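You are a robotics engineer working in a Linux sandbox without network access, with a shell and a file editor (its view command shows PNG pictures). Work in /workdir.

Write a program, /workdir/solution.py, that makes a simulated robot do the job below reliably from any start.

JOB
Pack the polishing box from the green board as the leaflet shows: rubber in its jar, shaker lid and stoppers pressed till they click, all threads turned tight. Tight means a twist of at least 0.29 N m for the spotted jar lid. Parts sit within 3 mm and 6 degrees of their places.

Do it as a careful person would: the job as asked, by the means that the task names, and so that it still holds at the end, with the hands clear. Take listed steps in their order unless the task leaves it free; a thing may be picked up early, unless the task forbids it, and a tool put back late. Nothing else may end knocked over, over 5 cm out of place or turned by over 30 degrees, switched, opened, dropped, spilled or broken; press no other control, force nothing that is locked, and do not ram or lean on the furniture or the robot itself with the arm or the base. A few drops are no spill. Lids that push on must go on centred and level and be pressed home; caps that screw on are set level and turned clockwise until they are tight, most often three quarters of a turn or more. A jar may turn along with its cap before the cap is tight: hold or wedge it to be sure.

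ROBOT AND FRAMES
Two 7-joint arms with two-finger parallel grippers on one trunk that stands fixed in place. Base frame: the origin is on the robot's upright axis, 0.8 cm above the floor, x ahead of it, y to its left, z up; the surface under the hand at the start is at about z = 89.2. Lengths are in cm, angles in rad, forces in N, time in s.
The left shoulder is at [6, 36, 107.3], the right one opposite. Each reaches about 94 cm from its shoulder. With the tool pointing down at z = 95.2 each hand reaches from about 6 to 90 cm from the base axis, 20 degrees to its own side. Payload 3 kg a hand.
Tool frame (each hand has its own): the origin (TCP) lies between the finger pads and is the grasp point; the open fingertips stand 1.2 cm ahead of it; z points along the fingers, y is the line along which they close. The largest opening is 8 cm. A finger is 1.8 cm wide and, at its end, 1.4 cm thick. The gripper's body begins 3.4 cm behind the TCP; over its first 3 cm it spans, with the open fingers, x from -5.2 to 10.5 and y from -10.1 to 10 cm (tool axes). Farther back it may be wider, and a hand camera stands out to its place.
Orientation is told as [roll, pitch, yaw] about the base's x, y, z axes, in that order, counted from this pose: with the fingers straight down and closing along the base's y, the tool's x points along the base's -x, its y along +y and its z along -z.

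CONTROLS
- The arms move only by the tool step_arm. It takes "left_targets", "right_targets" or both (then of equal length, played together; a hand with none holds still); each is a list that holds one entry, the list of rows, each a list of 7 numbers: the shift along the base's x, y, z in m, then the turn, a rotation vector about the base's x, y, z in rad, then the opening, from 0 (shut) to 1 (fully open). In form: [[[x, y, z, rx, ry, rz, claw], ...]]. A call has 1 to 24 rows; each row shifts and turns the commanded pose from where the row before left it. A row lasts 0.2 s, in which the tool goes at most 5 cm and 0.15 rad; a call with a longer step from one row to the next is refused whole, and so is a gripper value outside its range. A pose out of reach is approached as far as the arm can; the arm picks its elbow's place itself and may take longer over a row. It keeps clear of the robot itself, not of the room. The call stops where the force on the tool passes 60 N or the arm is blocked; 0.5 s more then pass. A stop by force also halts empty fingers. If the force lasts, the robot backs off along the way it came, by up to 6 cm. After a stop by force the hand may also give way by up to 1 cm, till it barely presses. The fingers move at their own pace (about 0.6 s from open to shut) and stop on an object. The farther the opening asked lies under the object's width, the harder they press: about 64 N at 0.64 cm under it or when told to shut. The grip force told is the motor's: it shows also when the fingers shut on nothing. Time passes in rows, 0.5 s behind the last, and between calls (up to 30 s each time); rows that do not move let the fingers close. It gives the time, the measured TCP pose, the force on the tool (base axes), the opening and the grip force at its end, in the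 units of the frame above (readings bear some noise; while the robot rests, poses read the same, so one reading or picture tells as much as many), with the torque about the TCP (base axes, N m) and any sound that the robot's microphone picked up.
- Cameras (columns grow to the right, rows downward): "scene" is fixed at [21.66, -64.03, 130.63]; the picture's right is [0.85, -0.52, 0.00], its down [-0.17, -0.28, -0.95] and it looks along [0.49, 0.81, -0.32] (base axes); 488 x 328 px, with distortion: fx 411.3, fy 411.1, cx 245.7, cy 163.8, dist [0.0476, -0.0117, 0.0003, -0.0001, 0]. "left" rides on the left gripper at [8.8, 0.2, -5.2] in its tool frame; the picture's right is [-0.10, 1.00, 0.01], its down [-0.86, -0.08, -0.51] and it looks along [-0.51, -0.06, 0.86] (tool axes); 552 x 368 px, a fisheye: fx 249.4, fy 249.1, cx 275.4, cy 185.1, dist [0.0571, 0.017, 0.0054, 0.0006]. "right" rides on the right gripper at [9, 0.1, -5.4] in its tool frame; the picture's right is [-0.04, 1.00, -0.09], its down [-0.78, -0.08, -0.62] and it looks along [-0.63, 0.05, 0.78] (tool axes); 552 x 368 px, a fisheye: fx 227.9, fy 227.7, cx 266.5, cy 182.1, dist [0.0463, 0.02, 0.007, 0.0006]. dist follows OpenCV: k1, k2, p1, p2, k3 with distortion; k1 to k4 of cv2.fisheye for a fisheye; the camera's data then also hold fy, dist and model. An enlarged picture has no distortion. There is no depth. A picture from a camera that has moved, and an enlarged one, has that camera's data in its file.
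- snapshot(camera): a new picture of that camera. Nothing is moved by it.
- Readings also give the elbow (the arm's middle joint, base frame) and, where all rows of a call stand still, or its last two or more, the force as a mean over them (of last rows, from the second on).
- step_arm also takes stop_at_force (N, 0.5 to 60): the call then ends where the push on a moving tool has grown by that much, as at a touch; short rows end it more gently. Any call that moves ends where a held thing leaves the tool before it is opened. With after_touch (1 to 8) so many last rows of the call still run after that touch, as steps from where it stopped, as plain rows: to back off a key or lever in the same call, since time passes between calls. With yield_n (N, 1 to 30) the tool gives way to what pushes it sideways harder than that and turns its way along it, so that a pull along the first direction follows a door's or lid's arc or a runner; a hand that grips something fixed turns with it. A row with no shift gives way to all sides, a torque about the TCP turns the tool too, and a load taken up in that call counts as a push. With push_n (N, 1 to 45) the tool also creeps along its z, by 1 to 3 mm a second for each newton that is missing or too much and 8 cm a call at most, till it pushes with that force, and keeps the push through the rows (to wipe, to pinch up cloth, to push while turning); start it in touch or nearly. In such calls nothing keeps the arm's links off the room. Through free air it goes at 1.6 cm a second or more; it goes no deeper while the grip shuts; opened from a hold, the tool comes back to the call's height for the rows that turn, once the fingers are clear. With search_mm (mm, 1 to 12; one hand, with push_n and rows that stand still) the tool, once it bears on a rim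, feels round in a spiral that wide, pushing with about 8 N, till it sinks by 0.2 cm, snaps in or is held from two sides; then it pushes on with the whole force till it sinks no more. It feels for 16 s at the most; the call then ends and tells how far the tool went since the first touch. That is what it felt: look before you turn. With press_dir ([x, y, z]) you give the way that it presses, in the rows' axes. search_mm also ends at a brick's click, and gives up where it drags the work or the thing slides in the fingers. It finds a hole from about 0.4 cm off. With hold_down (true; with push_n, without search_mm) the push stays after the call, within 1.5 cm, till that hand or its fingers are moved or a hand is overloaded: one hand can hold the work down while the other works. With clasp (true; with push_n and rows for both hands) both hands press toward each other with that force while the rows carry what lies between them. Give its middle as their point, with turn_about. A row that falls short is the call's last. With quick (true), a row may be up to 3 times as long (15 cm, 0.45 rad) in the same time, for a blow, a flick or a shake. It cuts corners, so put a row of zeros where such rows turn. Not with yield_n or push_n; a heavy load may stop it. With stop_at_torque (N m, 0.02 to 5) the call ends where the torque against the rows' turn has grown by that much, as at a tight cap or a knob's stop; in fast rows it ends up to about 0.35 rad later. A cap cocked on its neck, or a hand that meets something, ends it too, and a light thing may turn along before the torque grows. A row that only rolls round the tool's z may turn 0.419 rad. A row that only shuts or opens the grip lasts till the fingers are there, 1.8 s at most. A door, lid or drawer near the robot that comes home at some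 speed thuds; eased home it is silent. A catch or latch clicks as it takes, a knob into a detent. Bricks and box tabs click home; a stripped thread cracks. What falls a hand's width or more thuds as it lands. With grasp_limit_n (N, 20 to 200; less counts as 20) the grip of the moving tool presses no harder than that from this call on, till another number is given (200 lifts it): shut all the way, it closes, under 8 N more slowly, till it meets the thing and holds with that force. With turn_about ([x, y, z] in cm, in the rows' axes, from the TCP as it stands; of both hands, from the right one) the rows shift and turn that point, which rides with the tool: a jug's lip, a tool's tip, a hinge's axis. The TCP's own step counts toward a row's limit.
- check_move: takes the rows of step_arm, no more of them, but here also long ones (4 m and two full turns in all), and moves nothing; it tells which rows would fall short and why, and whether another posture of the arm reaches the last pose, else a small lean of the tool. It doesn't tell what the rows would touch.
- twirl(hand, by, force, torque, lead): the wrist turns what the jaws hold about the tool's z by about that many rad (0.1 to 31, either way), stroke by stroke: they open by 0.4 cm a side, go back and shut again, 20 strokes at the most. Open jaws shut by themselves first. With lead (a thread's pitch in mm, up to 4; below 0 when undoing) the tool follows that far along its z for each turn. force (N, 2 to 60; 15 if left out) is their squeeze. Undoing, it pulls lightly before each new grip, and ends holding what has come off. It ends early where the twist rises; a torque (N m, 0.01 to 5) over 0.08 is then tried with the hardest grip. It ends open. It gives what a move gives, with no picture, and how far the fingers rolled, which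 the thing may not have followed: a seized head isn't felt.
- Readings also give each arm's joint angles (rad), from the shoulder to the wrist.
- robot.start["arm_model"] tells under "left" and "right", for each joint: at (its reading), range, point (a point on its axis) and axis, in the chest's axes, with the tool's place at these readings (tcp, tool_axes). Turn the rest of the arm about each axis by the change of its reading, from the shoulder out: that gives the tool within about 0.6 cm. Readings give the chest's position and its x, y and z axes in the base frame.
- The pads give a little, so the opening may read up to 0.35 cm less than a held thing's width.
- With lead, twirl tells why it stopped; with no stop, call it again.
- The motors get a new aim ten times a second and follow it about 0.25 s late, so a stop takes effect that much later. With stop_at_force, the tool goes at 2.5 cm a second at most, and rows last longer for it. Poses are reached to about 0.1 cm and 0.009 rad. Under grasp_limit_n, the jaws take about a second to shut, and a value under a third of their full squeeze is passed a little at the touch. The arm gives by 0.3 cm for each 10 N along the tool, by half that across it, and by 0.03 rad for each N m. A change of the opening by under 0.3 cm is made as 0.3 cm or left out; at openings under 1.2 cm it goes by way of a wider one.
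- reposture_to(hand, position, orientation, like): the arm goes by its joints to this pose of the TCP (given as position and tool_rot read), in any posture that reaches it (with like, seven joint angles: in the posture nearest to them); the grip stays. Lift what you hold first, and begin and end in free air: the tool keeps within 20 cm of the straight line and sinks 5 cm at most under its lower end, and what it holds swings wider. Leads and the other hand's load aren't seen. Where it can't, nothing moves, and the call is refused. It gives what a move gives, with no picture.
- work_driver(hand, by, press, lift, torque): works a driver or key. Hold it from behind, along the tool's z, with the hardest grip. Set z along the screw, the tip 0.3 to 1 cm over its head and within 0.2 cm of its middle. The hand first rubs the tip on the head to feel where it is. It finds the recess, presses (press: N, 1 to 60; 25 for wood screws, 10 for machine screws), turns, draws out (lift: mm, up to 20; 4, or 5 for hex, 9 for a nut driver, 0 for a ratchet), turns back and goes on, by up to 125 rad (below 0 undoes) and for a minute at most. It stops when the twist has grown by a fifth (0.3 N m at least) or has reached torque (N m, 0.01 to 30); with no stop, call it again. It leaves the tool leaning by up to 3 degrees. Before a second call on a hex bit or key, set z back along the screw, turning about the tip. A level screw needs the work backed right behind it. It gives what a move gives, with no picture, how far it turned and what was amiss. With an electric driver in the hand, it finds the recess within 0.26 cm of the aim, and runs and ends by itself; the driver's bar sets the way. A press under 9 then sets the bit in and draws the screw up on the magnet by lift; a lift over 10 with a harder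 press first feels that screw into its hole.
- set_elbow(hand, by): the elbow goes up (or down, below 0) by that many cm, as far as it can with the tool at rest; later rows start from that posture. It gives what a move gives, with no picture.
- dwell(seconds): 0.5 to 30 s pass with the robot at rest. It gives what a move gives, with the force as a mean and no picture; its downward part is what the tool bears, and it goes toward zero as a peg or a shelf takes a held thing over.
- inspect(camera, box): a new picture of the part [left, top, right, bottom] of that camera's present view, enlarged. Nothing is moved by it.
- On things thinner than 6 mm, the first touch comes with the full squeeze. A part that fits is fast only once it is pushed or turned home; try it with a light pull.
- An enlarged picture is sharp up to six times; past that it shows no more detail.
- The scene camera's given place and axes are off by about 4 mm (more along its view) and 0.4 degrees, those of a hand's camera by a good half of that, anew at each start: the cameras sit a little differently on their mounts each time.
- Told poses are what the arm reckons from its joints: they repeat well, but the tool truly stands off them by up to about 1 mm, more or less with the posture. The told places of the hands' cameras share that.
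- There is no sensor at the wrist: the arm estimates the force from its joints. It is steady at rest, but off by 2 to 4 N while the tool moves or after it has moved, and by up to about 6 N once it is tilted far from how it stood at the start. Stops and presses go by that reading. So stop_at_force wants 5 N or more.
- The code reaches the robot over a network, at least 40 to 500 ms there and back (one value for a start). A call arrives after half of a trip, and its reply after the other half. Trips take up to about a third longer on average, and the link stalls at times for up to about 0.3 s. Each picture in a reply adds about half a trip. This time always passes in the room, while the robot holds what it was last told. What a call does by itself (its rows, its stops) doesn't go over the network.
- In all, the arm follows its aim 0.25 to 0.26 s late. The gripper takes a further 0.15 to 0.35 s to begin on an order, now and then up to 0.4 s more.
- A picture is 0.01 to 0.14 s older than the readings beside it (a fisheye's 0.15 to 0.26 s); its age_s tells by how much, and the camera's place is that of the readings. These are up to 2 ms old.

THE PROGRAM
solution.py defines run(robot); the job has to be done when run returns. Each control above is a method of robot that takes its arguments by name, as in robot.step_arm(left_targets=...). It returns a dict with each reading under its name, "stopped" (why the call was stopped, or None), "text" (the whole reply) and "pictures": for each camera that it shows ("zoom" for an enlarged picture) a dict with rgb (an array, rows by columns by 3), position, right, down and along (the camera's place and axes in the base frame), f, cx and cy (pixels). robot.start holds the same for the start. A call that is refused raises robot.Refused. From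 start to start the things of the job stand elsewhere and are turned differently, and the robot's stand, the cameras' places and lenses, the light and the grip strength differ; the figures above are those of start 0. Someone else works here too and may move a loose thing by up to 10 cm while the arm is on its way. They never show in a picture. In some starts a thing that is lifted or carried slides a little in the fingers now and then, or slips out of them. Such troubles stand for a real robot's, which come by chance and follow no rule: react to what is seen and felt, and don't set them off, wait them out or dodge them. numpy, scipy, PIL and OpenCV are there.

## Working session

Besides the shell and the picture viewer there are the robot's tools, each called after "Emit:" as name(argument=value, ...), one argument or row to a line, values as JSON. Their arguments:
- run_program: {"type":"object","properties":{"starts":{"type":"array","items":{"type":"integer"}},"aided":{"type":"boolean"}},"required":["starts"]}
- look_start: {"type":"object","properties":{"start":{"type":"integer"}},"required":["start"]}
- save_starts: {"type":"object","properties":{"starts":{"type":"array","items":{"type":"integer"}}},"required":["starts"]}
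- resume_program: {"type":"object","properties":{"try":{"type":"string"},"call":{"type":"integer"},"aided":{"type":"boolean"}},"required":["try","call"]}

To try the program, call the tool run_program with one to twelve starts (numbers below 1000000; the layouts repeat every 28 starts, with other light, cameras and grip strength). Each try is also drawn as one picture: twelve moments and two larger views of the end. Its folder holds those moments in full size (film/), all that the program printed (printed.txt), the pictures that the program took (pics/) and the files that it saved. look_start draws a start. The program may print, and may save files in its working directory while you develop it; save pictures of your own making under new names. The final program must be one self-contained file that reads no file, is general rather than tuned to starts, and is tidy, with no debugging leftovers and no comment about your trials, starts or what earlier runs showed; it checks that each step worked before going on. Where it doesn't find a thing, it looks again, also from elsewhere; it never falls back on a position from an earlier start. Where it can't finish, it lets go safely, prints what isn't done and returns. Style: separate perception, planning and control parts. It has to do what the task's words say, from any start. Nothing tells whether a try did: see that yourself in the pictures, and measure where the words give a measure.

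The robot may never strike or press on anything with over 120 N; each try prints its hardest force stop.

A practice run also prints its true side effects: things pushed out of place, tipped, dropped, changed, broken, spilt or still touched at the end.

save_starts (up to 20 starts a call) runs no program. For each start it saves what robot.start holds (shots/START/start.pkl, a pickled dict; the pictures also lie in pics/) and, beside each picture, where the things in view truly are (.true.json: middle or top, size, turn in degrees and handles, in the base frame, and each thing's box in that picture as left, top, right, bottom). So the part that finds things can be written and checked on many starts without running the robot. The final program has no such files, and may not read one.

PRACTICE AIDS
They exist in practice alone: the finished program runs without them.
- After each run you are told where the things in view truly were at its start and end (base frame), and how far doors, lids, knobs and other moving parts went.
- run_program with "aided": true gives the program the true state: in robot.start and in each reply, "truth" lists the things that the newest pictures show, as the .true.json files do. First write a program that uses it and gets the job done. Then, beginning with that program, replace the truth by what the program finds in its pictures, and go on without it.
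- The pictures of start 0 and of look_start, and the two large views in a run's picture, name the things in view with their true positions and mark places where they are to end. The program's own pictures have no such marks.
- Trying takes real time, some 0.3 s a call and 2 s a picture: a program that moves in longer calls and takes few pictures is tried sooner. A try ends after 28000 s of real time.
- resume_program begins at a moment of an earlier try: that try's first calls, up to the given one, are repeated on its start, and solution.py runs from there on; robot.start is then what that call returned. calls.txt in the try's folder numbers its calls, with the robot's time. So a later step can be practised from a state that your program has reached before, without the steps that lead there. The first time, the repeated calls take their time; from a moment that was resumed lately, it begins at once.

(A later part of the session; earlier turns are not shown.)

```bash
cd /workdir && wc -l src/* && cat src/78_job.py src/74_handler.py
```

```text
    17 src/00_head.py
   101 src/10_geometry.py
   181 src/20_shapes.py
    46 src/24_hand.py
   212 src/25_kit.py
    86 src/28_scene.py
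   132 src/30_view.py
   136 src/35_box.py
   299 src/40_parts.py
    35 src/45_clutter.py
   103 src/50_arm.py
    70 src/55_relief.py
   320 src/58_plan.py
    75 src/60_route.py
   224 src/70_hand.py
   108 src/72_lookout.py
   183 src/74_handler.py
   120 src/76_finish.py
    90 src/78_job.py
  2538 total


class Packer:
    """Works through the leaflet, looking again and retrying after each setback."""

    def __init__(self, robot):
        self.scene = Scene()
        self.body = Body(robot, self.scene)
        self.lookout = Lookout(self.body, self.scene)
        self.done = []

    def pending(self, group):
        return [step for step in group if step not in self.done]

    def work(self):
        for group in STEPS:
            for _ in range(10 * len(group)):
                if self.pending(group):
                    self.advance(self.pending(group))
            if self.pending(group):
                raise Setback("too many setbacks")

    def next_handling(self, pairs):
        """The best move that brings the part of one of these pairs nearer to the place of its step."""
        for _ in range(3):
            for step, part in sorted(pairs, key=lambda pair: -round(pair[1].pose.axis[2])):
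                seat = Seat(self.scene.box * step.place, step.depth, step.short, step)
                for move in Planner(self.scene, self.body.arms, part).plan(seat):
                    handling = (Carry if move.grasp else Drag)(self.body, self.scene, move)
                    if handling.is_possible():
                        return handling
            self.lookout.locate(part)
            self.scene.trim_clutter(part.pose.p)
        raise Setback(f"no way was found to fetch the {part.kind.name}")

    def advance(self, pending):
        """Finishes a step whose part is in its place, or else moves a part."""
        pairs = [(step, part) for step in pending for part in self.scene.parts if part.kind is step.kind and not part.packed]
        for step, part in pairs:
            if self.scene.is_seated(step, part.pose):
                return self.attempt(part, lambda: self.finish(step, part))
        handling = self.next_handling(pairs)
        self.attempt(handling.part, lambda: self.carry_out(handling))

    def attempt(self, part, action):
        try:
            action()
        except Shifted as setback:
            print(f"Planning anew: {setback}.")
        except Setback as setback:
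            print(f"Looking again: {setback}.")
            self.lookout.follow_box()
            self.lookout.locate(part)

    def carry_out(self, handling):
        handling.run()
        if handling.bumped:
            self.lookout.follow_box()
        if handling.move.seat.step:
            self.lookout.confirm(handling.part, handling.move.seat.depth)
        else:
            handling.part.pose = handling.move.seat.pose
            self.lookout.locate(handling.part)

    def finish(self, step, part):
        """Closes the part if it is a lid or a stopper, and ticks off its step."""
        part.pose = self.scene.box * step.place
        if step.finish:
            getattr(Closer(self.body, self.scene, part), step.finish)()
        part.packed = True
        self.done.append(step)
        if step.finish == "screw":
            self.lookout.follow_box()

    def withdraw(self):
        for hand in self.body.hands.values():
            with suppress(Setback):
                self.body.park(hand)


def run(robot):
    packer = Packer(robot)
    try:
        packer.lookout.survey(robot.start["pictures"])
        packer.work()
    except Setback as setback:
        print(f"Stopped: {setback}.")
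    packer.withdraw()
    left = [step.name for step in packer.pending(sum(STEPS, []))]
    print("Not done: " + ", ".join(left) if left else "The box is packed.")


class Shifted(Setback):
    """The part lies otherwise than was planned for; the scene already tells how."""


class Handling:
    """One move of one part, as a hand carries it out."""

    def __init__(self, body, scene, move):
        self.body, self.scene, self.move, self.part = body, scene, move, move.part
        self.hand = body.choose(move.reaches[0].hand)
        self.relief = Relief(scene, self.part)
        self.bumped = False

    def is_possible(self):
        """Whether the fingers' ways in and out are free, and the arm itself agrees that it gets to the pick and the place."""
        hand, (pick, place) = self.hand, (reach.tool for reach in self.move.reaches[:2])
        for reach in self.move.reaches[:2]:
            way = [reach.tool.shifted(height * retreat_of(reach.tool)) for height in (0.6, 1.2, 2.0, 3.0)]
            if self.relief.room(hand.model, *stack(way), reach.opening).min() < LEAST_ROOM:
                return False
        up, across, down = self.body.way(hand, pick)
        lift, over, lower = route(hand.model, self.relief, pick, place, self.laden(pick.inverse() * self.part.pose))
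        return hand.reaches(up + across, down[-2:] + lift[-1:], over, lower)

    def laden(self, held):
        return np.vstack([self.hand.cloud, held.apply(self.part.kind.shape.skin[::15])])

    def approach(self, opening):
        """Hovers over the part, having checked on the way how it lies; gives the tool's pose at the part."""
        hand, part, reach = self.hand, self.part, self.move.reaches[0]
        planned, back = part.pose, retreat_of(reach.tool)
        height = planned.apply(part.kind.shape.skin)[:, 2].max() + 2.4 - reach.tool.p[2]
        hand.opening = opening
        up, across, down = self.body.way(hand, reach.tool.shifted(height * back))
        views = []
        for poses, radius in ((up + across, 12), (down, 7)):
            hand.go(poses, rest=2)
            views.append(hand.picture(planned.p, radius))
            score, pose = Finder(self.scene, part, views, True).refine(planned)
            if min(score, 1.5 * Finder(self.scene, part, views[-1:], True).match(pose)) < FAINT or not pose.is_near(planned, 1.5, np.pi):
                raise Setback(f"the {part.kind.name} is not where it was")
        part.pose = Pose(pose.p, part.kind.shape.aligned(pose.R, planned.R))
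        tool = part.pose * planned.inverse() * reach.tool
        way = stack([tool.shifted(rise * back) for rise in steps(0, height, 1)])
        if not part.pose.is_near(planned, 0.8, 0.3) or self.relief.room(hand.model, *way, opening).min() < 0:
            raise Shifted(f"the {part.kind.name} has shifted")
        hand.settle(tool.shifted(height * back), 0.08)
        return tool


class Drag(Handling):
    """Slides the part along, with the shut fingertips on its top."""

    def run(self):
        hand, (start, end) = self.hand, (reach.tool for reach in self.move.reaches)
        gap = norm(self.approach(0.0).p - hand.pose.p)
        self.bumped = hand.feel(-(gap + 0.6) * Z, gap) > 0.15
        if self.bumped:
            hand.follow([end.shifted(hand.aim.p - start.p)], 0.4, push_n=np.clip(hand.force[2] + 8, 5, 14), press_dir=[0, 0, -1])
        hand.follow([hand.aim.shifted(Z)], 0.5)
        self.body.rise(hand)


class Carry(Handling):
    """Takes the part, brings it to its seat and lets go; held is its pose in the tool's frame."""

    held = None

    def run(self):
        self.take()
        self.body.heard_click()
        self.part.carries += 1
        try:
            self.bring(self.move.seat, self.move.reaches[1].tool)
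        except Setback:
            self.part.mishaps += (self.move.reaches[1].tool,)
            if self.holds():
                self.set_aside()
            raise

    def holds(self):
        return self.hand.opening == 0 and -0.6 < self.hand.width - self.move.grasp.width < 0.35

    def take(self):
        hand, part, reach = self.hand, self.part, self.move.reaches[0]
        tool = self.approach(widest_opening(self.relief, reach.tool, reach.opening, 2.4))
        shift = tool.p - hand.pose.p
        if hand.feel(shift, 1.1, norm(shift)) < 0.3:
            self.held = squared(part.kind.shape, hand.pose.inverse() * part.pose, self.move.grasp)
            hand.grip(part.kind.squeeze)
        if not self.holds():
            part.mishaps += (tool,)
            self.release()
            raise Setback(f"the {part.kind.name} was missed")

    def regard(self, target, radius):
        """Measures how the part lies between the pads, in a picture that also shows the target."""
        if not self.holds():
            raise Setback(f"the {self.part.kind.name} slipped out")
        view = self.hand.picture(target, radius)
        self.held = Finder(self.scene, self.part, [view], True).in_hand(self.held, self.bumped)
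        return view

    def haul(self, poses, stride=2.5):
        try:
            self.hand.go(poses, stride, 2)
        finally:
            self.part.pose = self.hand.pose * self.held

    def tool_for(self, pose, like):
        """The tool pose, turned about as like is, that puts the held part at this pose."""
        return Pose(pose.p, self.part.kind.shape.aligned(pose.R, like.R @ self.held.R)) * self.held.inverse()

    def bring(self, seat, place):
        """Lifts the part, carries it over the seat, lowers it in and lets go."""
        hand, above = self.hand, (seat.depth + 0.9) * Z
        self.haul(route(hand.model, self.relief, hand.aim, place, self.laden(self.held))[0], 1.0)
        _, across, down = route(hand.model, self.relief, hand.aim, self.tool_for(seat.pose, place).shifted(above + 1.5 * Z), self.laden(self.held))
        self.haul(across + down)
        for _ in range(4):
            place = self.aim(seat, above)
            if self.lower(seat, place):
                self.part.pose = Pose(seat.pose.p, place.R @ self.held.R) if seat.step is None else seat.pose
                return self.release()
            self.bumped = True
            self.haul([hand.aim.shifted((place.p[2] - hand.pose.p[2] + 0.5) * Z + above)], 0.5)
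        raise Setback(f"the {self.part.kind.name} did not go into its place")

    def aim(self, seat, above):
        """Brings the part to hover over the seat, as one picture shows both; gives the tool's pose at the seat."""
        hand = self.hand
        for _ in range(4):
            view = self.regard(self.part.pose.p - 0.4 * self.part.kind.shape.height * Z, 8)
            place = self.tool_for(sighted_place(self.scene, seat, view), hand.pose)
            if not place.is_near(hand.pose, np.inf, 0.35):
                raise Setback(f"the {self.part.kind.name} has turned in the fingers")
            steady = place.shifted(above).is_near(hand.pose, 0.2, 0.04)
            hand.settle(place.shifted(above))
            self.part.pose = hand.pose * self.held
            if steady:
                break
        return place

    def lower(self, seat, place):
        """Lowers the part by feel, searching round where it catches; tells whether it came to bear at the right depth."""
        hand = self.hand
        if self.part.kind.soft and seat.step:
            stop = self.relief.finger_sinkage(*stack([place]), hand.width + 2 * GAP, 0.25)[0, 0] + 0.15
            return hand.feel((place.p[2] + np.clip(stop, 0, seat.short) - hand.pose.p[2]) * Z, 0.9) < 1
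        left, highest = hand.pose.p[2] - place.p[2], seat.short + (min((seat.depth - seat.short) / 2, 0.6) or 0.6)
        leeway = 0.5 if seat.step and seat.step.host else 1.5
        if hand.feel(-(left + leeway + 0.3) * Z, left - seat.depth, left - seat.short, left + 0.4) < 0.15:
            return False
        for _ in range(2 if seat.depth else 0):
            caught = hand.pose.p[2]
            if caught - place.p[2] > highest:
                self.bumped = True
                hand.push(12, search_mm=3)
            if caught - hand.pose.p[2] < 0.2:
                break
        off = hand.pose.p - place.p
        return hand.clicked or (-leeway < off[2] < highest and norm(off[:2]) < leeway)

    def release(self):
        hand = self.hand
        if hand.opening == 0:
            hand.open(widest_opening(self.relief, hand.pose, min(hand.width + 2 * GAP, WIDEST), 1.4))
        hand.follow([hand.aim.shifted(2 * retreat_of(hand.aim))], 0.7)
        self.body.rise(hand)

    def set_aside(self):
        """Puts the held part down wherever that can be done, or else back where it was."""
        hand = self.hand
        planner = Planner(self.scene, {hand.name: hand.model}, self.part, [Grasp(self.held.inverse(), hand.width, 0)])
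        pick = self.move.reaches[0].tool
        try:
            self.bring(*planner.unloading(hand.name) or (Seat(pick * self.held, short=1.0), pick))
        finally:
            if self.holds():
                hand.feel(-CRUISE * Z)
                self.release()
```

```bash
cd /workdir && cat src/76_finish.py src/70_hand.py
```

```text
TIGHT, PRESS = 0.29, 45.0
RUN_DOWN, ROCK, SLIP = 4.9, 0.025, 0.8


class Closer:
    """Presses or screws home a part that has been set on its host."""

    def __init__(self, body, scene, part):
        self.body, self.scene, self.part = body, scene, part

    def approach(self, plans, opening):
        """Hovers over the first of the plans, each a hand and its poses, that the arm can carry out."""
        for name, poses in sorted(plans, key=lambda plan: self.body.hands[plan[0]].is_parked):
            hand = self.body.choose(name)
            hand.opening = opening
            legs = self.body.way(hand, poses[0].shifted(1.6 * Z))
            if hand.reaches(*legs, poses):
                hand.go(sum(legs, []), rest=1)
                hand.settle(poses[0].shifted(1.6 * Z), 0.08)
                return hand, poses
        raise Setback(f"no hand gets at the {self.part.kind.name}")

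    def press(self):
        """Presses with the shut fingers till the part has clicked."""
        hand, _ = self.approach(presses(self.scene, self.body.arms, self.part), 0.0)
        if hand.feel(-2.4 * Z, 1.1, 1.6) < 0.2:
            raise Setback(f"the {self.part.kind.name} is not on its place")
        clicked = False
        for force in (25, PRESS, PRESS, *[None] * 6):
            if clicked or norm(hand.force) > 52:
                break
            if force:
                hand.push(force)
            else:
                hand.send([hand.aim.shifted(-0.12 * Z)] * 2)
            clicked = self.body.heard_click()
        hand.follow([hand.aim.shifted(3 * Z)], 0.7)
        if not clicked:
            raise Setback(f"the {self.part.kind.name} did not click")

    def screw(self):
        """Runs the lid down its thread, then tightens it till the twist is high enough."""
        turned = 0.0
        while turned < RUN_DOWN:
            hand, room = self.take_lid()
            while turned < RUN_DOWN and room >= 2 * STROKE:
                self.twist(hand, 2 * STROKE, push_n=18, press_dir=[0, 0, -1])
                turned, room = turned + 2 * STROKE, room - 2 * STROKE
            self.leave_lid(hand)
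        twists = [0.0]
        for wedge in 2 * [(44, 25, 0)] + [(28, 10, 0.3), (20, 8, 0.3), (28, 10, 0.33)]:
            twists.append(self.tighten(*wedge))
            if twists[-1] > 1.6 * TIGHT or np.mean(twists[-2:]) > 1.2 * TIGHT:
                return
        raise Setback(f"the {self.part.kind.name} did not get tight")

    def tighten(self, down, aside, tilt):
        """Turns on while these forces and this tilt wedge the jar in its pocket; gives the twist felt on the lid.

        The push aside goes along the jaws, so that a pad bears it, and toward the middle of the box.
        """
        hand, room = self.take_lid()
        before, lowest, stroke = hand.twist, hand.pose.p[2] - SLIP, min(0.2, room / 3)
        way = turn(-1.5 * stroke * Z) @ hand.pose.R[:, 1]
        way *= np.sign(way @ (self.scene.box.p - hand.pose.p))
        for force in (-down * Z, aside * way - down * Z):
            hand.bear(force, lowest)
        self.jam(hand, force, tilt, lowest)
        twists = [self.twist(hand, stroke) for _ in range(3) if hand.pose.p[2] > lowest]
        held = hand.pose.p[2] > lowest
        after = self.leave_lid(hand)
        return np.mean(twists) - (before + after) / 2 if held else 0.0

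    def jam(self, hand, force, tilt, lowest):
        """Tilts the jar the way of the force till it binds in its pocket, by this angle at most."""
        axis, moments = unit(np.cross(Z, force)), []
        while len(moments) < tilt / ROCK and hand.pose.p[2] > lowest:
            self.rock(hand, ROCK * axis)
            hand.bear(force, lowest)
            moments.append(-hand.reading("moment") @ axis)
            if len(moments) > 4 and moments[-1] > np.median(moments) + 0.55:
                return

    @staticmethod
    def rock(hand, rotvec):
        """Tilts the jar by its lid, about its foot."""
        hand.send([hand.aim.turned(turn(rotvec), hand.aim.p - 0.8 * JAR.shape.height * Z)] * 2)

    def take_lid(self):
        """Grips the lid with all force; gives the hand and how far it can turn."""
        width = 2 * self.part.kind.shape.radius
        hand, poses = self.approach(strokes(self.scene, self.body.arms, self.part, width + 1.8), width + 1.8)
        stopped = hand.feel(poses[0].p - hand.pose.p, 1.6) > 0.3
        if not stopped:
            hand.grip(200)
        if stopped or abs(hand.width - width) > 0.4:
            hand.open(width + 1.8)
            raise Setback(f"the {self.part.kind.name} is not on its place")
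        return hand, STROKE * (len(poses) - 1)

    @staticmethod
    def twist(hand, angle, **options):
        """Turns clockwise; gives the twist at the end."""
        hand.send([hand.aim.turned(turn(share * angle * hand.pose.axis)) for share in steps(0, 1, 0.25)], **options)
        return hand.twist

    def leave_lid(self, hand):
        """Rights the jar, eases off and lets go; gives the twist that the hand reads without a load."""
        lowest, lean = hand.pose.p[2] - SLIP, lean_and_spin(hand.pose.R)[0]
        count = int(norm(lean) / (3 * ROCK))
        for _ in range(count):
            self.rock(hand, -lean / count)
            hand.bear(-18 * Z, lowest)
        hand.bear(-TOUCH * Z, lowest)
        hand.open(2 * self.part.kind.shape.radius + 1.8)
        idle = hand.twist
        hand.follow([hand.aim.shifted(2.5 * Z)], 0.7)
        return idle

# ======================================================================================
# Control
# ======================================================================================

class Setback(Exception):
    """A step did not go as planned; the caller looks again and retries."""


SAG = 1.2


class Hand:
    """Drives one arm and its camera."""

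    def __init__(self, robot, readings, name):
        self.robot, self.readings, self.name = robot, readings, name
        self.model = ArmModel(robot.start["arm_model"][name], np.array(readings["chest position"]))
        self.lens = View(robot.start["pictures"][name])
        self.mount = self.pose.inverse() * self.lens.told
        self.lens_offset = Pose()
        self.aim, self.opening = self.pose, min(self.width, WIDEST)
        self.home = Pose(self.model.shoulder + [32, 16 * self.model.side, 15], DOWN)
        self.clicked = False

    def reading(self, key):
        return np.array(self.readings[f"{self.name}_{key}"], float)

    @property
    def pose(self):
        return Pose(self.reading("position"), Rotation.from_euler("xyz", self.reading("tool_rot")).as_matrix() @ DOWN)

    @property
    def force(self):
        return self.reading("ft_force")

    @property
    def twist(self):
        return -self.reading("moment") @ self.pose.axis

    @property
    def width(self):
        return float(self.reading("grip_width"))

    @property
    def sag(self):
        return self.model.sag(self.pose, self.reading("elbow"))

    @property
    def is_parked(self):
        return self.pose.is_near(self.home, 2, 0.2)

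    @property
    def cloud(self):
        return np.vstack([BODY_CLOUD, cloud_of(finger_boxes(self.width) + finger_boxes(self.opening), 1.0)])

    def order(self, control, **arguments):
        """Calls one of the robot's controls and takes over the readings."""
        try:
            reply = getattr(self.robot, control)(**arguments)
        except self.robot.Refused as refusal:
            raise Setback(f"the robot refused an order ({refusal})") from refusal
        self.readings.update(reply)
        return reply

    def raise_elbow(self):
        """Brings the elbow, which wanders as the arm moves, back up to where the plans take it to be."""
        if self.sag > SAG:
            self.order("set_elbow", hand=self.name, by=float(self.sag))

    def reposture(self):
        """Brings the joints back to about their first posture; the tool swings about on the way."""
        self.order("reposture_to", hand=self.name, position=self.reading("position").tolist(),
                   orientation=self.reading("tool_rot").tolist(), like=list(self.robot.start[f"{self.name}_joint angles"]))
        self.aim = self.pose

    def rows(self, poses):
        """The rows that lead from the commanded pose through these poses."""
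        return [[*((b.p - a.p) / 100).tolist(), *rotvec_of(b.R @ a.R.T).tolist(), float(self.opening / WIDEST)]
                for a, b in zip([self.aim] + poses, poses)]

    def reaches(self, *legs):
        """Whether the arm can go along these runs of poses from where it is."""
        legs = [leg for leg in legs if leg]
        poses = [pose for leg in legs for pose in leg[::-int(np.ceil(len(leg) / (24 // len(legs))))][::-1]]
        try:
            reply = self.robot.check_move(**{f"{self.name}_targets": [self.rows(poses)]})
        except self.robot.Refused:
            return False
        return "every row is in reach" in reply["text"]

    def send(self, poses, **options):
        """Plays up to 24 poses, one a row; tells whether they ran through."""
        reply = self.order("step_arm", **{f"{self.name}_targets": [self.rows(poses)]}, **options)
        self.clicked |= bool(re.search(r"heard:.*(click|snap)", reply["text"]))
        self.aim = self.pose if reply["stopped"] or "push_n" in options else poses[-1]
        unloaded = norm(self.force) < 8
        if unloaded and not self.aim.is_near(self.pose, 0.35, 0.03):
            self.aim = self.pose
        return not reply["stopped"] and ("out of reach" not in reply["text"] or poses[-1].is_near(self.pose, 0.6, 0.06))

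    def follow(self, poses, stride=4.0, rest=0, **options):
        """Goes through the poses, by at most stride cm a row, then rests for so many rows."""
        fine = []
        for a, b in zip([self.aim] + poses, poses):
            count = max(norm(b.p - a.p) / stride, norm(rotvec_of(b.R @ a.R.T)) / 0.148, 1)
            fine += [a.toward(b, t) for t in steps(0, 1, 1 / count)[1:]]
        fine += fine[-1:] * rest
        return all(self.send(fine[i:i + 24], **options) for i in range(0, len(fine), 24))

    def go(self, poses, stride=4.0, rest=0):
        """Goes through free air."""
        if not self.follow(poses, stride, rest):
            raise Setback(f"the {self.name} arm stopped on its way")
        self.raise_elbow()

    def settle(self, target, within=0.05):
        """Trims the commanded pose till the measured one lies on the target; its height matters less."""
        for gain in (1.0, 0.8, 0.6, 0.6):
            if self.pose.is_near(target, 0.2, 0.013) and norm((target.p - self.pose.p)[:2]) < within:
                return
            trimmed = self.aim.turned(target.R @ self.pose.R.T).shifted(target.p - self.pose.p)
            self.go([self.aim.toward(trimmed, gain)], 0.5, 1)

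    def feel(self, shift, *contacts):
        """Goes by this shift unless it touches something, slowly where that is likely; tells how much is left."""
        way, length, start, marks = unit(shift), norm(shift), self.pose, [0.0]
        while marks[-1] < length:
            marks.append(min(marks[-1] + (0.12 if any(-0.7 < marks[-1] - at < 0.35 for at in contacts) else 0.4), length))
        self.follow([self.aim.shifted(mark * way) for mark in marks[1:]], stop_at_force=TOUCH)
        return length - (self.pose.p - start.p) @ way

    def push(self, force, rows=4, **options):
        """Pushes straight down."""
        return self.send([self.aim] * rows, push_n=force, press_dir=[0, 0, -1], **options)

    def bear(self, force, lowest):
        """Eases the push on what the hand holds to this force, by the arm's give, unless it sinks below lowest."""
        for _ in range(8):
            lacking = force + self.force
            if norm(lacking) > 3.5 and self.pose.p[2] > lowest:
                self.send([self.aim.shifted(min(0.035 * norm(lacking), 0.7) * unit(lacking))] * 2)

    def open(self, opening):
        self.opening = min(opening, WIDEST)
        self.send([self.aim] * 2)

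    def grip(self, force):
        self.opening = 0.0
        self.send([self.aim] * 3, grasp_limit_n=force)

    def picture(self, target, radius):
        """An enlarged picture of the ball round the target."""
        camera = self.pose * self.mount
        centre, distance = self.lens.project(target, camera), norm(target - camera.p)
        half = max(self.lens.focal[0] * np.arctan(radius / distance), 46)
        centre = centre.clip(half / 2, self.lens.size - half / 2)
        low, high = np.maximum(centre - half, 0), np.minimum(centre + half, self.lens.size)
        reply = self.robot.inspect(camera=self.name, box=[int(v) for v in (*low, *high)])
        view = View(reply["pictures"]["zoom"], self.name, None, self.width, distance)
        view.tool, view.pose = view.told * self.mount.inverse(), view.told * self.lens_offset
        return view

    def wide_picture(self):
        return View(self.robot.snapshot(camera=self.name)["pictures"][self.name], self.name, self.pose, self.width)


class Body:
    """Both arms: one works while the other waits aside."""

    def __init__(self, robot, scene):
        self.scene, readings = scene, dict(robot.start)
        self.hands = {name: Hand(robot, readings, name) for name in HANDS}
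        self.arms = {name: hand.model for name, hand in self.hands.items()}

    @property
    def working(self):
        return min(self.hands.values(), key=lambda hand: hand.is_parked)

    def heard_click(self):
        """Whether something has clicked since this was last asked."""
        heard = any(hand.clicked for hand in self.hands.values())
        for hand in self.hands.values():
            hand.clicked = False
        return heard

    def airspace(self):
        """The relief that an empty hand keeps above: higher than any part, wherever that may be."""
        return Relief(self.scene, floor=CRUISE)

    def way(self, hand, end):
        return route(hand.model, self.airspace(), hand.aim, end, hand.cloud)

    def rise(self, hand):
        hand.follow(self.way(hand, hand.aim)[0], 2.0)

    def park(self, hand):
        if not hand.is_parked:
            hand.go(sum(self.way(hand, hand.home), []))

    def choose(self, name):
        """Gives this hand the table to itself."""
        for other in set(HANDS) - {name}:
            self.park(self.hands[other])
        hand = self.hands[name]
        if hand.sag > 2 * SAG:
            self.park(hand)
            with suppress(Setback):
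                hand.reposture()
        return hand

    def nearest(self, point):
        return min(HANDS, key=lambda name: norm(point - self.arms[name].shoulder))

    def look(self, hand, target, radius, distance, sight, like=None):
        """Goes to where the hand sees the target about along sight, and takes a picture."""
        hand.opening, insist = 0.0, 0.25 if like is None else 2.0
        like = hand.aim.R if like is None else like
        for pose in viewpoints(hand.model, hand.mount, self.airspace(), target, distance, sight, like, insist)[:30:2]:
            legs = self.way(hand, pose)
            if hand.reaches(*legs):
                hand.go(sum(legs, []), rest=2)
                return hand.picture(target, radius)
        raise Setback(f"the {hand.name} hand finds no place to look from")
```

```bash
cd /workdir && cat src/58_plan.py src/50_arm.py
```

```text
GAP, LEAST_ROOM = 0.3, 0.12
RESTING, MISHAP, CLEARING, AWKWARD, BLOCKED = 1.0, 1.5, 2.5, 3.5, 20.0


@dataclass
class Seat:
    """Where a part is to be put down.

    It goes straight down by depth to get there, and may be let go as much as short above it.
    """
    pose: Pose
    depth: float = 0.0
    short: float = 0.0
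    step: Step = None


@dataclass
class Reach:
    """A hand at a part: the tool's pose and opening, and whether loose parts are in its way."""
    hand: str
    tool: Pose
    opening: float
    hindered: bool


@dataclass
class Move:
    """One carry: a hand takes the part with this grasp and puts it in the seat; with no grasp, it drags it there.

    reaches holds its pick and its place, then those of the carry that is to follow, if any.
    """
    part: Part
    grasp: Grasp
    seat: Seat
    reaches: list
    cost: float


@dataclass
class Options:
    """One hand's reaches for each grasp (rows) and each symmetric twin of a part's pose (columns)."""
    hand: str
    p: np.ndarray
    R: np.ndarray
    opening: np.ndarray
    cost: np.ndarray
    hindered: np.ndarray

    @property
    def usable(self):
        return self.cost.min(1) < BLOCKED

    def best(self, row):
        at = row, self.cost[row].argmin()
        return Reach(self.hand, Pose(self.p[at], self.R[at]), self.opening[at], self.hindered[at])


def retreat_of(tool):
    """The way up, per cm of height, that keeps the same distance from both pads."""
    way = Z - tool.R[2, 1] * tool.R[:, 1]
    return way / way[2]


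def fingertip(axes):
    """The point of the shut fingertips, in the tool's frame, that first touches level ground."""
    return np.clip(-20 * axes[2], -1, 1) * [0.75, 1.1, TIP]


def squared(shape, held, grasp):
    """A part's pose in the tool's frame once the closing jaws have centred and turned it."""
    planned = grasp.tool.inverse()
    axes = shape.aligned(held.R, planned.R)
    held = Pose(held.p, axes).turned(shortest_turn(axes @ planned.R[1], Y), PAD_MIDDLE * Z + (held.p[1] - planned.p[1]) * Y)
    return held.shifted((planned.p[1] - held.p[1]) * Y)


def cheapest_first(moves):
    return sorted(moves, key=lambda move: move.cost)


class Planner:
    """Works out how to carry one part through the scene as it is now."""

    def __init__(self, scene, arms, part, grasps=None):
        self.scene, self.arms, self.part, self.grasps = scene, arms, part, grasps or part.kind.grasps
        self.relief = Relief(scene, part)
        self.cleared = Relief(scene, part, *(other for other in scene.parts if not other.packed))

    def rate(self, arm, p, R, opening, lift=0.5, gap=1.0):
        """The cost of going down to each tool pose from lift above it, and whether loose parts have to go first.

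        Past BLOCKED, the cost tells how far the pose is from being possible.
        """
        low, high = arm.postures(p, R), arm.postures(p + lift * Z, R)
        strain = np.maximum(low.cost, high.cost) + 0.8 * angle_between(R[:, :, 2], -Z) ** 2
        for mishap in self.part.mishaps:
            strain += MISHAP * (norm(p - mishap.p) < 2) * (np.sum(R * mishap.R, (1, 2)) > 2.8)
        costs, doubtful = [], np.isfinite(strain)
        for relief, extra in ((self.relief, 0), (self.cleared, CLEARING)):
            room = np.where(doubtful, gap, np.where(low.spare < 0.1, low.spare - 3, -np.inf))
            for batch in np.array_split(np.flatnonzero(doubtful), doubtful.sum() // 200 + 1):
                room[batch] = np.minimum(room[batch], relief.room(arm, p[batch], R[batch], opening[batch]))
            costs.append(np.where(room > LEAST_ROOM, strain + extra + 0.2 / room.clip(LEAST_ROOM) - 0.2, BLOCKED + 1 - room))
            doubtful &= room <= LEAST_ROOM
        return np.minimum(*costs), costs[1] < costs[0]

    def options(self, hand, seat, wanted=True):
        """The ways to hold the part in the seat with each of the wanted grasps."""
        twins = seat.pose.R @ self.part.kind.shape.symmetries
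        offsets, axes = stack([grasp.tool for grasp in self.grasps])
        p, R = seat.pose.p + np.einsum("sij,gj->gsi", twins, offsets), twins @ axes[:, None]
        opening = np.outer([min(grasp.width + 2 * GAP, WIDEST) for grasp in self.grasps], np.ones(len(twins)))
        these = np.reshape(wanted, (-1, 1)) & (R[..., 2, 2] < -0.3) & (abs(R[..., 2, 1]) < 0.6)
        cost, hindered, rise = np.full(these.shape, np.inf), np.zeros_like(these), np.zeros(these.shape)
        if seat.short:
            rise[these] = (self.relief.finger_sinkage(p[these], R[these], opening[these], 0.25)[0] + 0.17).clip(0, seat.short)
            p[..., 2] += rise
        lift = np.maximum(seat.depth - rise[these], 0)[:, None] + 0.5
        cost[these], hindered[these] = self.rate(self.arms[hand], p[these], R[these], opening[these], lift)
        return Options(hand, p, R, opening, cost + rise, hindered)

    def nudge(self, picks):
        """Adjusts the best of the picks to a cramped place: the jaws may close a little askew and off centre."""
        rows, columns = np.unravel_index(picks.cost.argsort(None)[:120], picks.cost.shape)
        widths = np.array([self.grasps[row].width for row in rows])
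        limits = np.c_[np.minimum(0.17, 0.4 / widths), np.minimum(0.25, 0.7 / widths), np.minimum(2, (WIDEST - widths) / 2 - 0.15),
                       np.tile([0.07, 0.2, GAP - LEAST_ROOM], (len(rows), 1))]
        standing = isinstance(self.part.kind.shape, Lathe) and abs(self.part.pose.axis[2]) > 0.9
        axes = picks.R[rows, columns]
        middles = picks.p[rows, columns] + PAD_MIDDLE * axes[:, :, 2]
        changes, random = np.zeros(limits.shape), np.random.default_rng(0)
        for count, spread in zip(np.geomspace(120, 8, 10).astype(int), np.geomspace(0.9, 0.1, 10)):
            k = np.resize(picks.cost[rows, columns].argsort()[:count], 480)
            tried = (changes[k] + spread * random.standard_normal((480, 6)) * (random.random((480, 6)) < 0.6)).clip(-1, 1)
            roll, twist, aside, pitch, ahead, closer = (tried * limits[k]).T
            R = (Rotation.from_rotvec(twist[:, None] * Z).as_matrix() @ axes[k]
                 @ Rotation.from_rotvec(np.c_[roll, pitch, 0 * roll]).as_matrix())
            p = middles[k] - PAD_MIDDLE * R[:, :, 2] + aside[:, None] * R[:, :, 1] + ahead[:, None] * np.cross(R[:, :, 1], Z)
            gap = GAP - abs(closer)
            opening = widths[k] + 2 * (gap + abs(aside)) + 0.6 * abs(roll) + (0 if standing else 1.5 * abs(twist))
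            cost, hindered = self.rate(self.arms[picks.hand], p, R, opening, gap=gap)
            pinched = np.where(hindered, *(relief.pinches(p, R, opening, widths[k]) for relief in (self.cleared, self.relief)))
            cost += np.where(cost < BLOCKED, 0.3, 0.01) * np.sum(tried[:, :5] ** 2, 1)
            cost += BLOCKED * ((opening > WIDEST) | (pinched & (cost < BLOCKED)))
            for i in cost.argsort():
                at = rows[k[i]], columns[k[i]]
                if cost[i] < picks.cost[at]:
                    picks.p[at], picks.R[at], picks.opening[at] = p[i], R[i], opening[i]
                    picks.cost[at], picks.hindered[at], changes[k[i]] = cost[i], hindered[i], tried[i]

    @cached_property
    def picks(self):
        picks = [self.options(hand, self.seat_at(self.part.pose)) for hand in self.arms]
        if min(pick.cost.min() for pick in picks) > CLEARING:
            for pick in picks:
                if pick.cost.min() < BLOCKED + 6:
                    self.nudge(pick)
        return picks

    def seat_at(self, pose):
        """The seat of the part when it rests at this pose."""
        shape = self.part.kind.shape
        if isinstance(shape, Lathe) and abs(pose.axis[2]) < 0.999:
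            across = unit(np.cross(Z, pose.axis))
            pose = Pose(pose.p, np.c_[np.cross(across, pose.axis), across, pose.axis])
        foot = pose.p[2] - shape.lift(pose.R) - self.scene.board.p[2]
        return Seat(pose, max([0] + [hole.rim - foot for hole in HOLES if self.scene.covers(hole, pose.p)]))

    def carries(self, picks, seat, places=None):
        """The cheapest moves from the picks to the seat, for several grasps of each hand."""
        moves = []
        for pick in picks:
            if pick.usable.any():
                place = places[pick.hand] if places else self.options(pick.hand, seat, pick.usable)
                costs = pick.cost.min(1) + place.cost.min(1) + [grasp.cost for grasp in self.grasps]
                moves += [Move(self.part, self.grasps[row], seat, [pick.best(row), place.best(row)], costs[row])
                          for row in costs.argsort()[:12] if costs[row] < BLOCKED]
        return cheapest_first(moves)

    def resting_poses(self, reserved=np.zeros((0, 3))):
        """Poses in which the part can rest on roomy spots of the board or next to it, clear of the reserved points."""
        shape, spots, rooms = self.part.kind.shape, [], []
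        for height, places in ((0, grid(steps(-25, 25, 1), steps(-9, 9, 1))), (TABLE, grid(steps(-24, 35, 1), steps(-19, 6, 1)))):
            bare = (self.relief.heights <= max(height, -0.1)).astype(np.uint8)
            rooms.append(cv2.distanceTransform(bare, cv2.DIST_L2, 5).reshape(-1)[self.relief.cells(*places.T)] * Relief.CELL)
            spots.append(self.scene.board.apply(np.c_[places, np.full(len(places), height)]))
        spots, rooms = np.vstack(spots), np.concatenate(rooms)
        stretch = np.min([norm(spots - arm.shoulder) for arm in self.arms.values()], 0)
        for rest in self.part.kind.safe_rests:
            low = reserved[reserved[:, 2] < self.scene.board.p[2] + 2 * shape.lift(rest) + 2]
            room = np.minimum(rooms, KDTree(low[:, :2]).query(spots[:, :2])[0] - 3)
            appeal = np.where(room > 2, room.clip(0, 7) - 0.5 * (stretch - 76).clip(0) - 0.04 * norm(spots - self.part.pose.p), -np.inf)
            upright = isinstance(shape, Lathe) and abs(rest[2, 2]) > 0.99
            for _ in range(5):
                spot = spots[appeal.argmax()]
                for heading in [0] if upright else np.arange(12 if isinstance(shape, Lathe) else 6) * np.pi / 6:
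                    pose = Pose(spot + shape.lift(rest) * Z, turn(heading * Z) @ rest)
                    skin = pose.apply(shape.skin[::7])
                    if appeal.max() > -5 and self.relief.depth(skin, 1.0).max() < 0.05 and np.ptp(self.scene.ground(skin)) < 0.05:
                        yield pose
                appeal[norm(spots - spot) < 11] = -np.inf

    def tipped(self, pose):
        """The seat from which a stopper, let go with its cork still raised, falls into this lying pose."""
        axes = turn(0.39 * np.cross(Z, pose.axis)) @ pose.R
        shape = self.part.kind.shape
        return self.seat_at(Pose(pose.p + (shape.lift(axes) - shape.lift(pose.R)) * Z, axes))

    def moves(self, seat):
        """Moves to the seat or, where that is awkward, to a resting place on the way; best first."""
        places = {hand: self.options(hand, seat) for hand in self.arms}
        moves = self.carries(self.picks, seat, places)
        if moves and moves[0].cost < AWKWARD + seat.short:
            return moves
        detour = RESTING * (1 + 1.5 * self.part.carries)
        for pose in self.resting_poses():
            stop = self.seat_at(pose)
            upturned = self.part.kind is STOPPER and self.part.pose.axis[2] < -0.5 and abs(pose.axis[2]) < 0.1
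            firsts = self.carries(self.picks, self.tipped(pose) if upturned else stop)[:3]
            if firsts and firsts[0].cost < min([move.cost for move in moves], default=np.inf):
                picks = [self.options(hand, stop, places[hand].usable) for hand in self.arms]
                for second in self.carries(picks, seat, places)[:1]:
                    moves += [replace(first, reaches=first.reaches + second.reaches, cost=first.cost + second.cost + detour)
                              for first in firsts]
        return cheapest_first(moves)

    def drags(self, inset):
        """Moves that slide the part under the shut fingertips to where it is easier to take, best first."""
        hand = min(self.arms, key=lambda name: norm(self.part.pose.p - self.arms[name].shoulder))
        starts, moves = self.touches(hand, self.part.pose, inset)[:8], []
        for pick, seat in self.slides[:6] if starts else []:
            ends = self.touches(hand, seat.pose, inset)
            for start in starts:
                for end in sorted(ends, key=lambda end: -np.sum(end.R * start.R))[:4]:
                    p, R = stack([start.toward(end, share) for share in steps(0, 1, 0.1)])
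                    costs, hindered = self.rate(self.arms[hand], p, R, np.zeros(len(R)))
                    if start.is_near(end, np.inf, 0.5):
                        reaches = [Reach(hand, tool, 0.0, hindered.any()) for tool in (start, end)]
                        moves.append(Move(self.part, None, seat, reaches, costs.max() + pick))
        return cheapest_first(move for move in moves if move.cost < BLOCKED)

    @cached_property
    def slides(self):
        """The seats that the part can slide to and where it is easier to take, each after its cost; best first."""
        pose, present, slides = self.part.pose, min(BLOCKED, *(pick.cost.min() for pick in self.picks)), []
        skin = pose.apply(self.part.kind.shape.skin[::7])
        outward = unit((skin - pose.p) * [1, 1, 0])
        for heading, length in grid(np.arange(36) * np.pi / 18, (2, 3.5, 6)):
            way = steps(0, length, 0.5)[1:, None] * level(heading)
            seat = self.seat_at(pose.shifted(way[-1]))
            grazes = [self.relief.depth(swept, 0).max() > 0.2 or np.ptp(self.scene.ground(swept)) > 0.05
                      for swept in (skin + margin * outward + way[:, None] for margin in (-0.3, 0, 0.3))]
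            if not grazes[0]:
                pick = min(self.options(hand, seat).cost.min() for hand in self.arms)
                slides += [(pick + 0.1 * length + 1.5 * sum(grazes), seat)] * bool(pick < present - 0.5)
        return sorted(slides, key=lambda slide: slide[0])

    def touches(self, hand, pose, inset):
        """Tool poses for bearing on the top of the part at this pose, best first.

        A wide top is touched on the near side, but inset by so many times its height lest it tips.
        """
        arm, shape = self.arms[hand], self.part.kind.shape
        outward = heading_of(pose.p - arm.shoulder)
        top = np.r_[pose.p[:2], pose.apply(shape.skin)[:, 2].max()]
        if isinstance(shape, Lathe) and pose.axis[2] > 0.9:
            top -= max(shape.radius - inset * shape.height, 0) * level(outward)
        R = np.array([tool_axes(lean * level(outward - np.pi / 2 + aside), spin) for lean, aside, spin in
                      grid(steps(0, 0.9, 0.05), steps(-0.9, 0.9, 0.1), np.arange(60) * np.pi / 30)])
        p = top - [axes @ fingertip(axes) for axes in R]
        costs = self.rate(arm, p, R, np.zeros(len(R)))[0]
        return [Pose(p[i], R[i]) for i in costs.argsort() if costs[i] < BLOCKED]

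    def removals(self, reserved):
        """Moves that set the part down clear of the reserved points, best first."""
        moves = (move for pose in self.resting_poses(reserved) for move in self.carries(self.picks, self.seat_at(pose))[:4])
        return cheapest_first(move for move in moves if not any(reach.hindered for reach in move.reaches))

    def unloading(self, hand):
        """The best seat, and the tool's pose there, to put the part down with the only grasp; or None."""
        places = [(self.options(hand, self.seat_at(pose)), self.seat_at(pose)) for pose in self.resting_poses()]
        for place, seat in sorted(places, key=lambda pair: pair[0].cost.min()):
            if place.usable[0] and not place.best(0).hindered:
                return seat, place.best(0).tool
        return None

    def space(self, reaches):
        """Points of hand and arm at these reaches."""
        return np.vstack([np.vstack([reach.tool.apply(cloud_of(HAND_BOXES + finger_boxes(reach.opening), 0.8)),
                                     self.arms[reach.hand].cloud(*stack([reach.tool]))[0]]) for reach in reaches])

    def blockers(self, reaches):
        """The loose parts that come near the hand or arm at these reaches, the worst first."""
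        space, overlaps = self.space(reaches), {}
        for other in self.scene.others(self.part):
            skin = other.pose.apply(other.kind.shape.skin[::10])
            gaps = KDTree(space[space[:, 2] < skin[:, 2].max() + 0.4, :2]).query(skin[:, :2])[0]
            if not other.packed and gaps.min() < 1.4:
                overlaps[other] = np.exp(-2 * gaps).mean()
        return sorted(overlaps, key=overlaps.get, reverse=True)

    def plan(self, seat):
        """Moves that bring the part nearer to its seat, best first: carries, then drags."""
        yield from itertools.islice(self.unhindered(self.moves(seat)), 30)
        for inset in (1.4, 1.0, 0.7):
            yield from itertools.islice(self.unhindered(self.drags(inset)), 12)

    def unhindered(self, moves):
        """The moves or, where loose parts hinder one, moves that take those away."""
        tried = []
        for move in moves:
            hindered = [reach for reach in move.reaches if reach.hindered]
            if not hindered:
                yield move
            elif len(tried) < 6:
                for blocker in self.blockers(hindered):
                    tried.append(blocker)
                    yield from Planner(self.scene, self.arms, blocker).removals(self.space(move.reaches))[:8]

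# ======================================================================================
# Planning
# ======================================================================================

def tool_axes(lean, spin):
    """The tool's axes: pointing down, spun about the vertical, then leant by a rotation vector."""
    return turn(lean) @ turn(spin * Z) @ DOWN


def lean_and_spin(R):
    lean = shortest_turn(-Z, R[:, 2])
    return rotvec_of(lean), heading_of(-(lean.T @ R)[:, 0])


@dataclass
class Postures:
    """Where an arm's joints lie for a batch of tool poses, and how awkward each pose is."""
    wrist: np.ndarray
    forearm: np.ndarray
    hinge: np.ndarray
    spare: np.ndarray
    cost: np.ndarray


class ArmModel:
    """One arm, taken to keep its elbow up."""

    def __init__(self, model, chest):
        points, axes = np.array(model["point"]), np.array(model["axis"])
        self.shoulder = chest + points[0]
        self.side = np.sign(self.shoulder[1])
        self.upper, self.fore = norm(points[3] - points[0]), norm(points[4] - points[3])
        self.crank = np.arcsin(norm(np.cross(unit(points[4] - points[3]), axes[4])))
        hand = np.array(model["tcp"]) - points[4]
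        self.length, self.offset = abs(hand @ axes[6]), norm(np.cross(hand, axes[6]))
        self.bend_range = model["range"][5]
        self.roll_range = np.sort(self.side * np.array(model["range"][6]))

    def postures(self, p, R):
        """Solves the arm for tool places p (n by 3) and axes R (n by 3 by 3)."""
        z = R[:, :, 2]
        flange = p - self.length * z - self.shoulder
        hinge = level(heading_of(flange) + np.pi / 2)
        for _ in range(8):
            wrist = flange - self.offset * unit(np.cross(z, hinge))
            stretch, out = norm(wrist), level(heading_of(wrist))
            cosine = (stretch ** 2 + self.fore ** 2 - self.upper ** 2) / (2 * stretch * self.fore)
            slope = (np.arcsin(wrist[:, 2] / stretch) - np.arccos(np.clip(cosine, -1, 1)))[:, None]
            forearm = np.cos(slope - self.crank) * out + np.sin(slope - self.crank) * Z
            normal, bent = np.cross(Z, out), np.cross(forearm, z)
            upright = np.sum(bent * normal, -1)
            hinge = unit(hinge + unit(bent * np.where(upright < -0.7 * norm(bent), -1, 1)[:, None] + 0.05 * normal))
        twist = angle_between(hinge, normal)
        bend = angle_between(forearm, z) * np.sign(np.sum(bent * hinge, -1))
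        roll = np.arctan2(-np.sum(np.cross(hinge, R[:, :, 1]) * z, -1), np.sum(hinge * R[:, :, 1], -1))
        roll_left = np.ptp(self.roll_range) / 2 - abs(wrap(roll - self.roll_range.mean()))
        spare = self.upper + self.fore - stretch
        cost = (1.2 * np.exp(-np.maximum(spare, 0) / 1.2) + 2 * np.exp(-np.maximum(roll_left, 0) / 0.3)
                + 0.3 * twist ** 2 * (1 + 3 * np.exp(-(bend / 0.6) ** 2)) + 0.6 * np.exp(-2 * bend))
        fits = (spare > -0.1) & (stretch > 28) & (roll_left > 0.1) & (twist < 2.2) & (bend > self.bend_range[0] + 0.1)
        return Postures(self.shoulder + wrist, forearm, hinge, spare, np.where(fits, cost, np.inf))

    def sag(self, tool, elbow):
        """How far the elbow lies below the highest place that it could take at this tool pose."""
        along = unit(self.postures(*stack([tool])).wrist[0] - self.shoulder)
        out = elbow - self.shoulder - (elbow - self.shoulder) @ along * along
        return norm(out) * norm(along[:2]) - out[2]

    def drawn_in(self, p, R, spare):
        """The tool places, each moved toward the shoulder till so much reach is left."""
        for _ in range(3):
            postures = self.postures(p, R)
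            p = p - np.maximum(spare - postures.spare, 0)[:, None] * level(heading_of(postures.wrist - self.shoulder))
        return p

    def cloud(self, p, R):
        """Points on the underside of wrist and forearm, for each tool pose."""
        postures = self.postures(p, R)
        flange = p - self.length * R[:, :, 2]
        balls = [(flange - 3 * R[:, :, 2], 4.6), ((flange + postures.wrist) / 2, 4.8)]
        balls += [(postures.wrist - back * postures.forearm - inward * self.side * postures.hinge, radius)
                  for back, inward, radius in FOREARM]
        around = np.vstack([level(np.arange(12) * np.pi / 6), unit(level(np.arange(9) * np.pi / 4.5) - 0.8 * Z), -Z])
        return np.concatenate([centre[:, None] + radius * around for centre, radius in balls], 1)

    def attitude(self, tool):
        """The tool's lean and spin, the spin counted so that it lies within the wrist's range."""
        lean, spin = lean_and_spin(tool.R)
        middle = heading_of(tool.p - self.length * tool.axis - self.shoulder) + self.roll_range.mean()
        return lean, middle + wrap(spin - middle)

    def sweep(self, start, end):
        """Poses from start to end that turn the wrist the way that it can go."""
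        (lean0, spin0), (lean1, spin1) = self.attitude(start), self.attitude(end)
        count = max(norm(end.p - start.p) / 2.5, abs(spin1 - spin0) / 0.2, norm(lean1 - lean0) / 0.12, 1)
        return [Pose(start.p + t * (end.p - start.p), tool_axes(lean0 + t * (lean1 - lean0), spin0 + t * (spin1 - spin0)))
                for t in steps(0, 1, 1 / count)]


def stack(poses):
    return np.array([pose.p for pose in poses]), np.array([pose.R for pose in poses])
```

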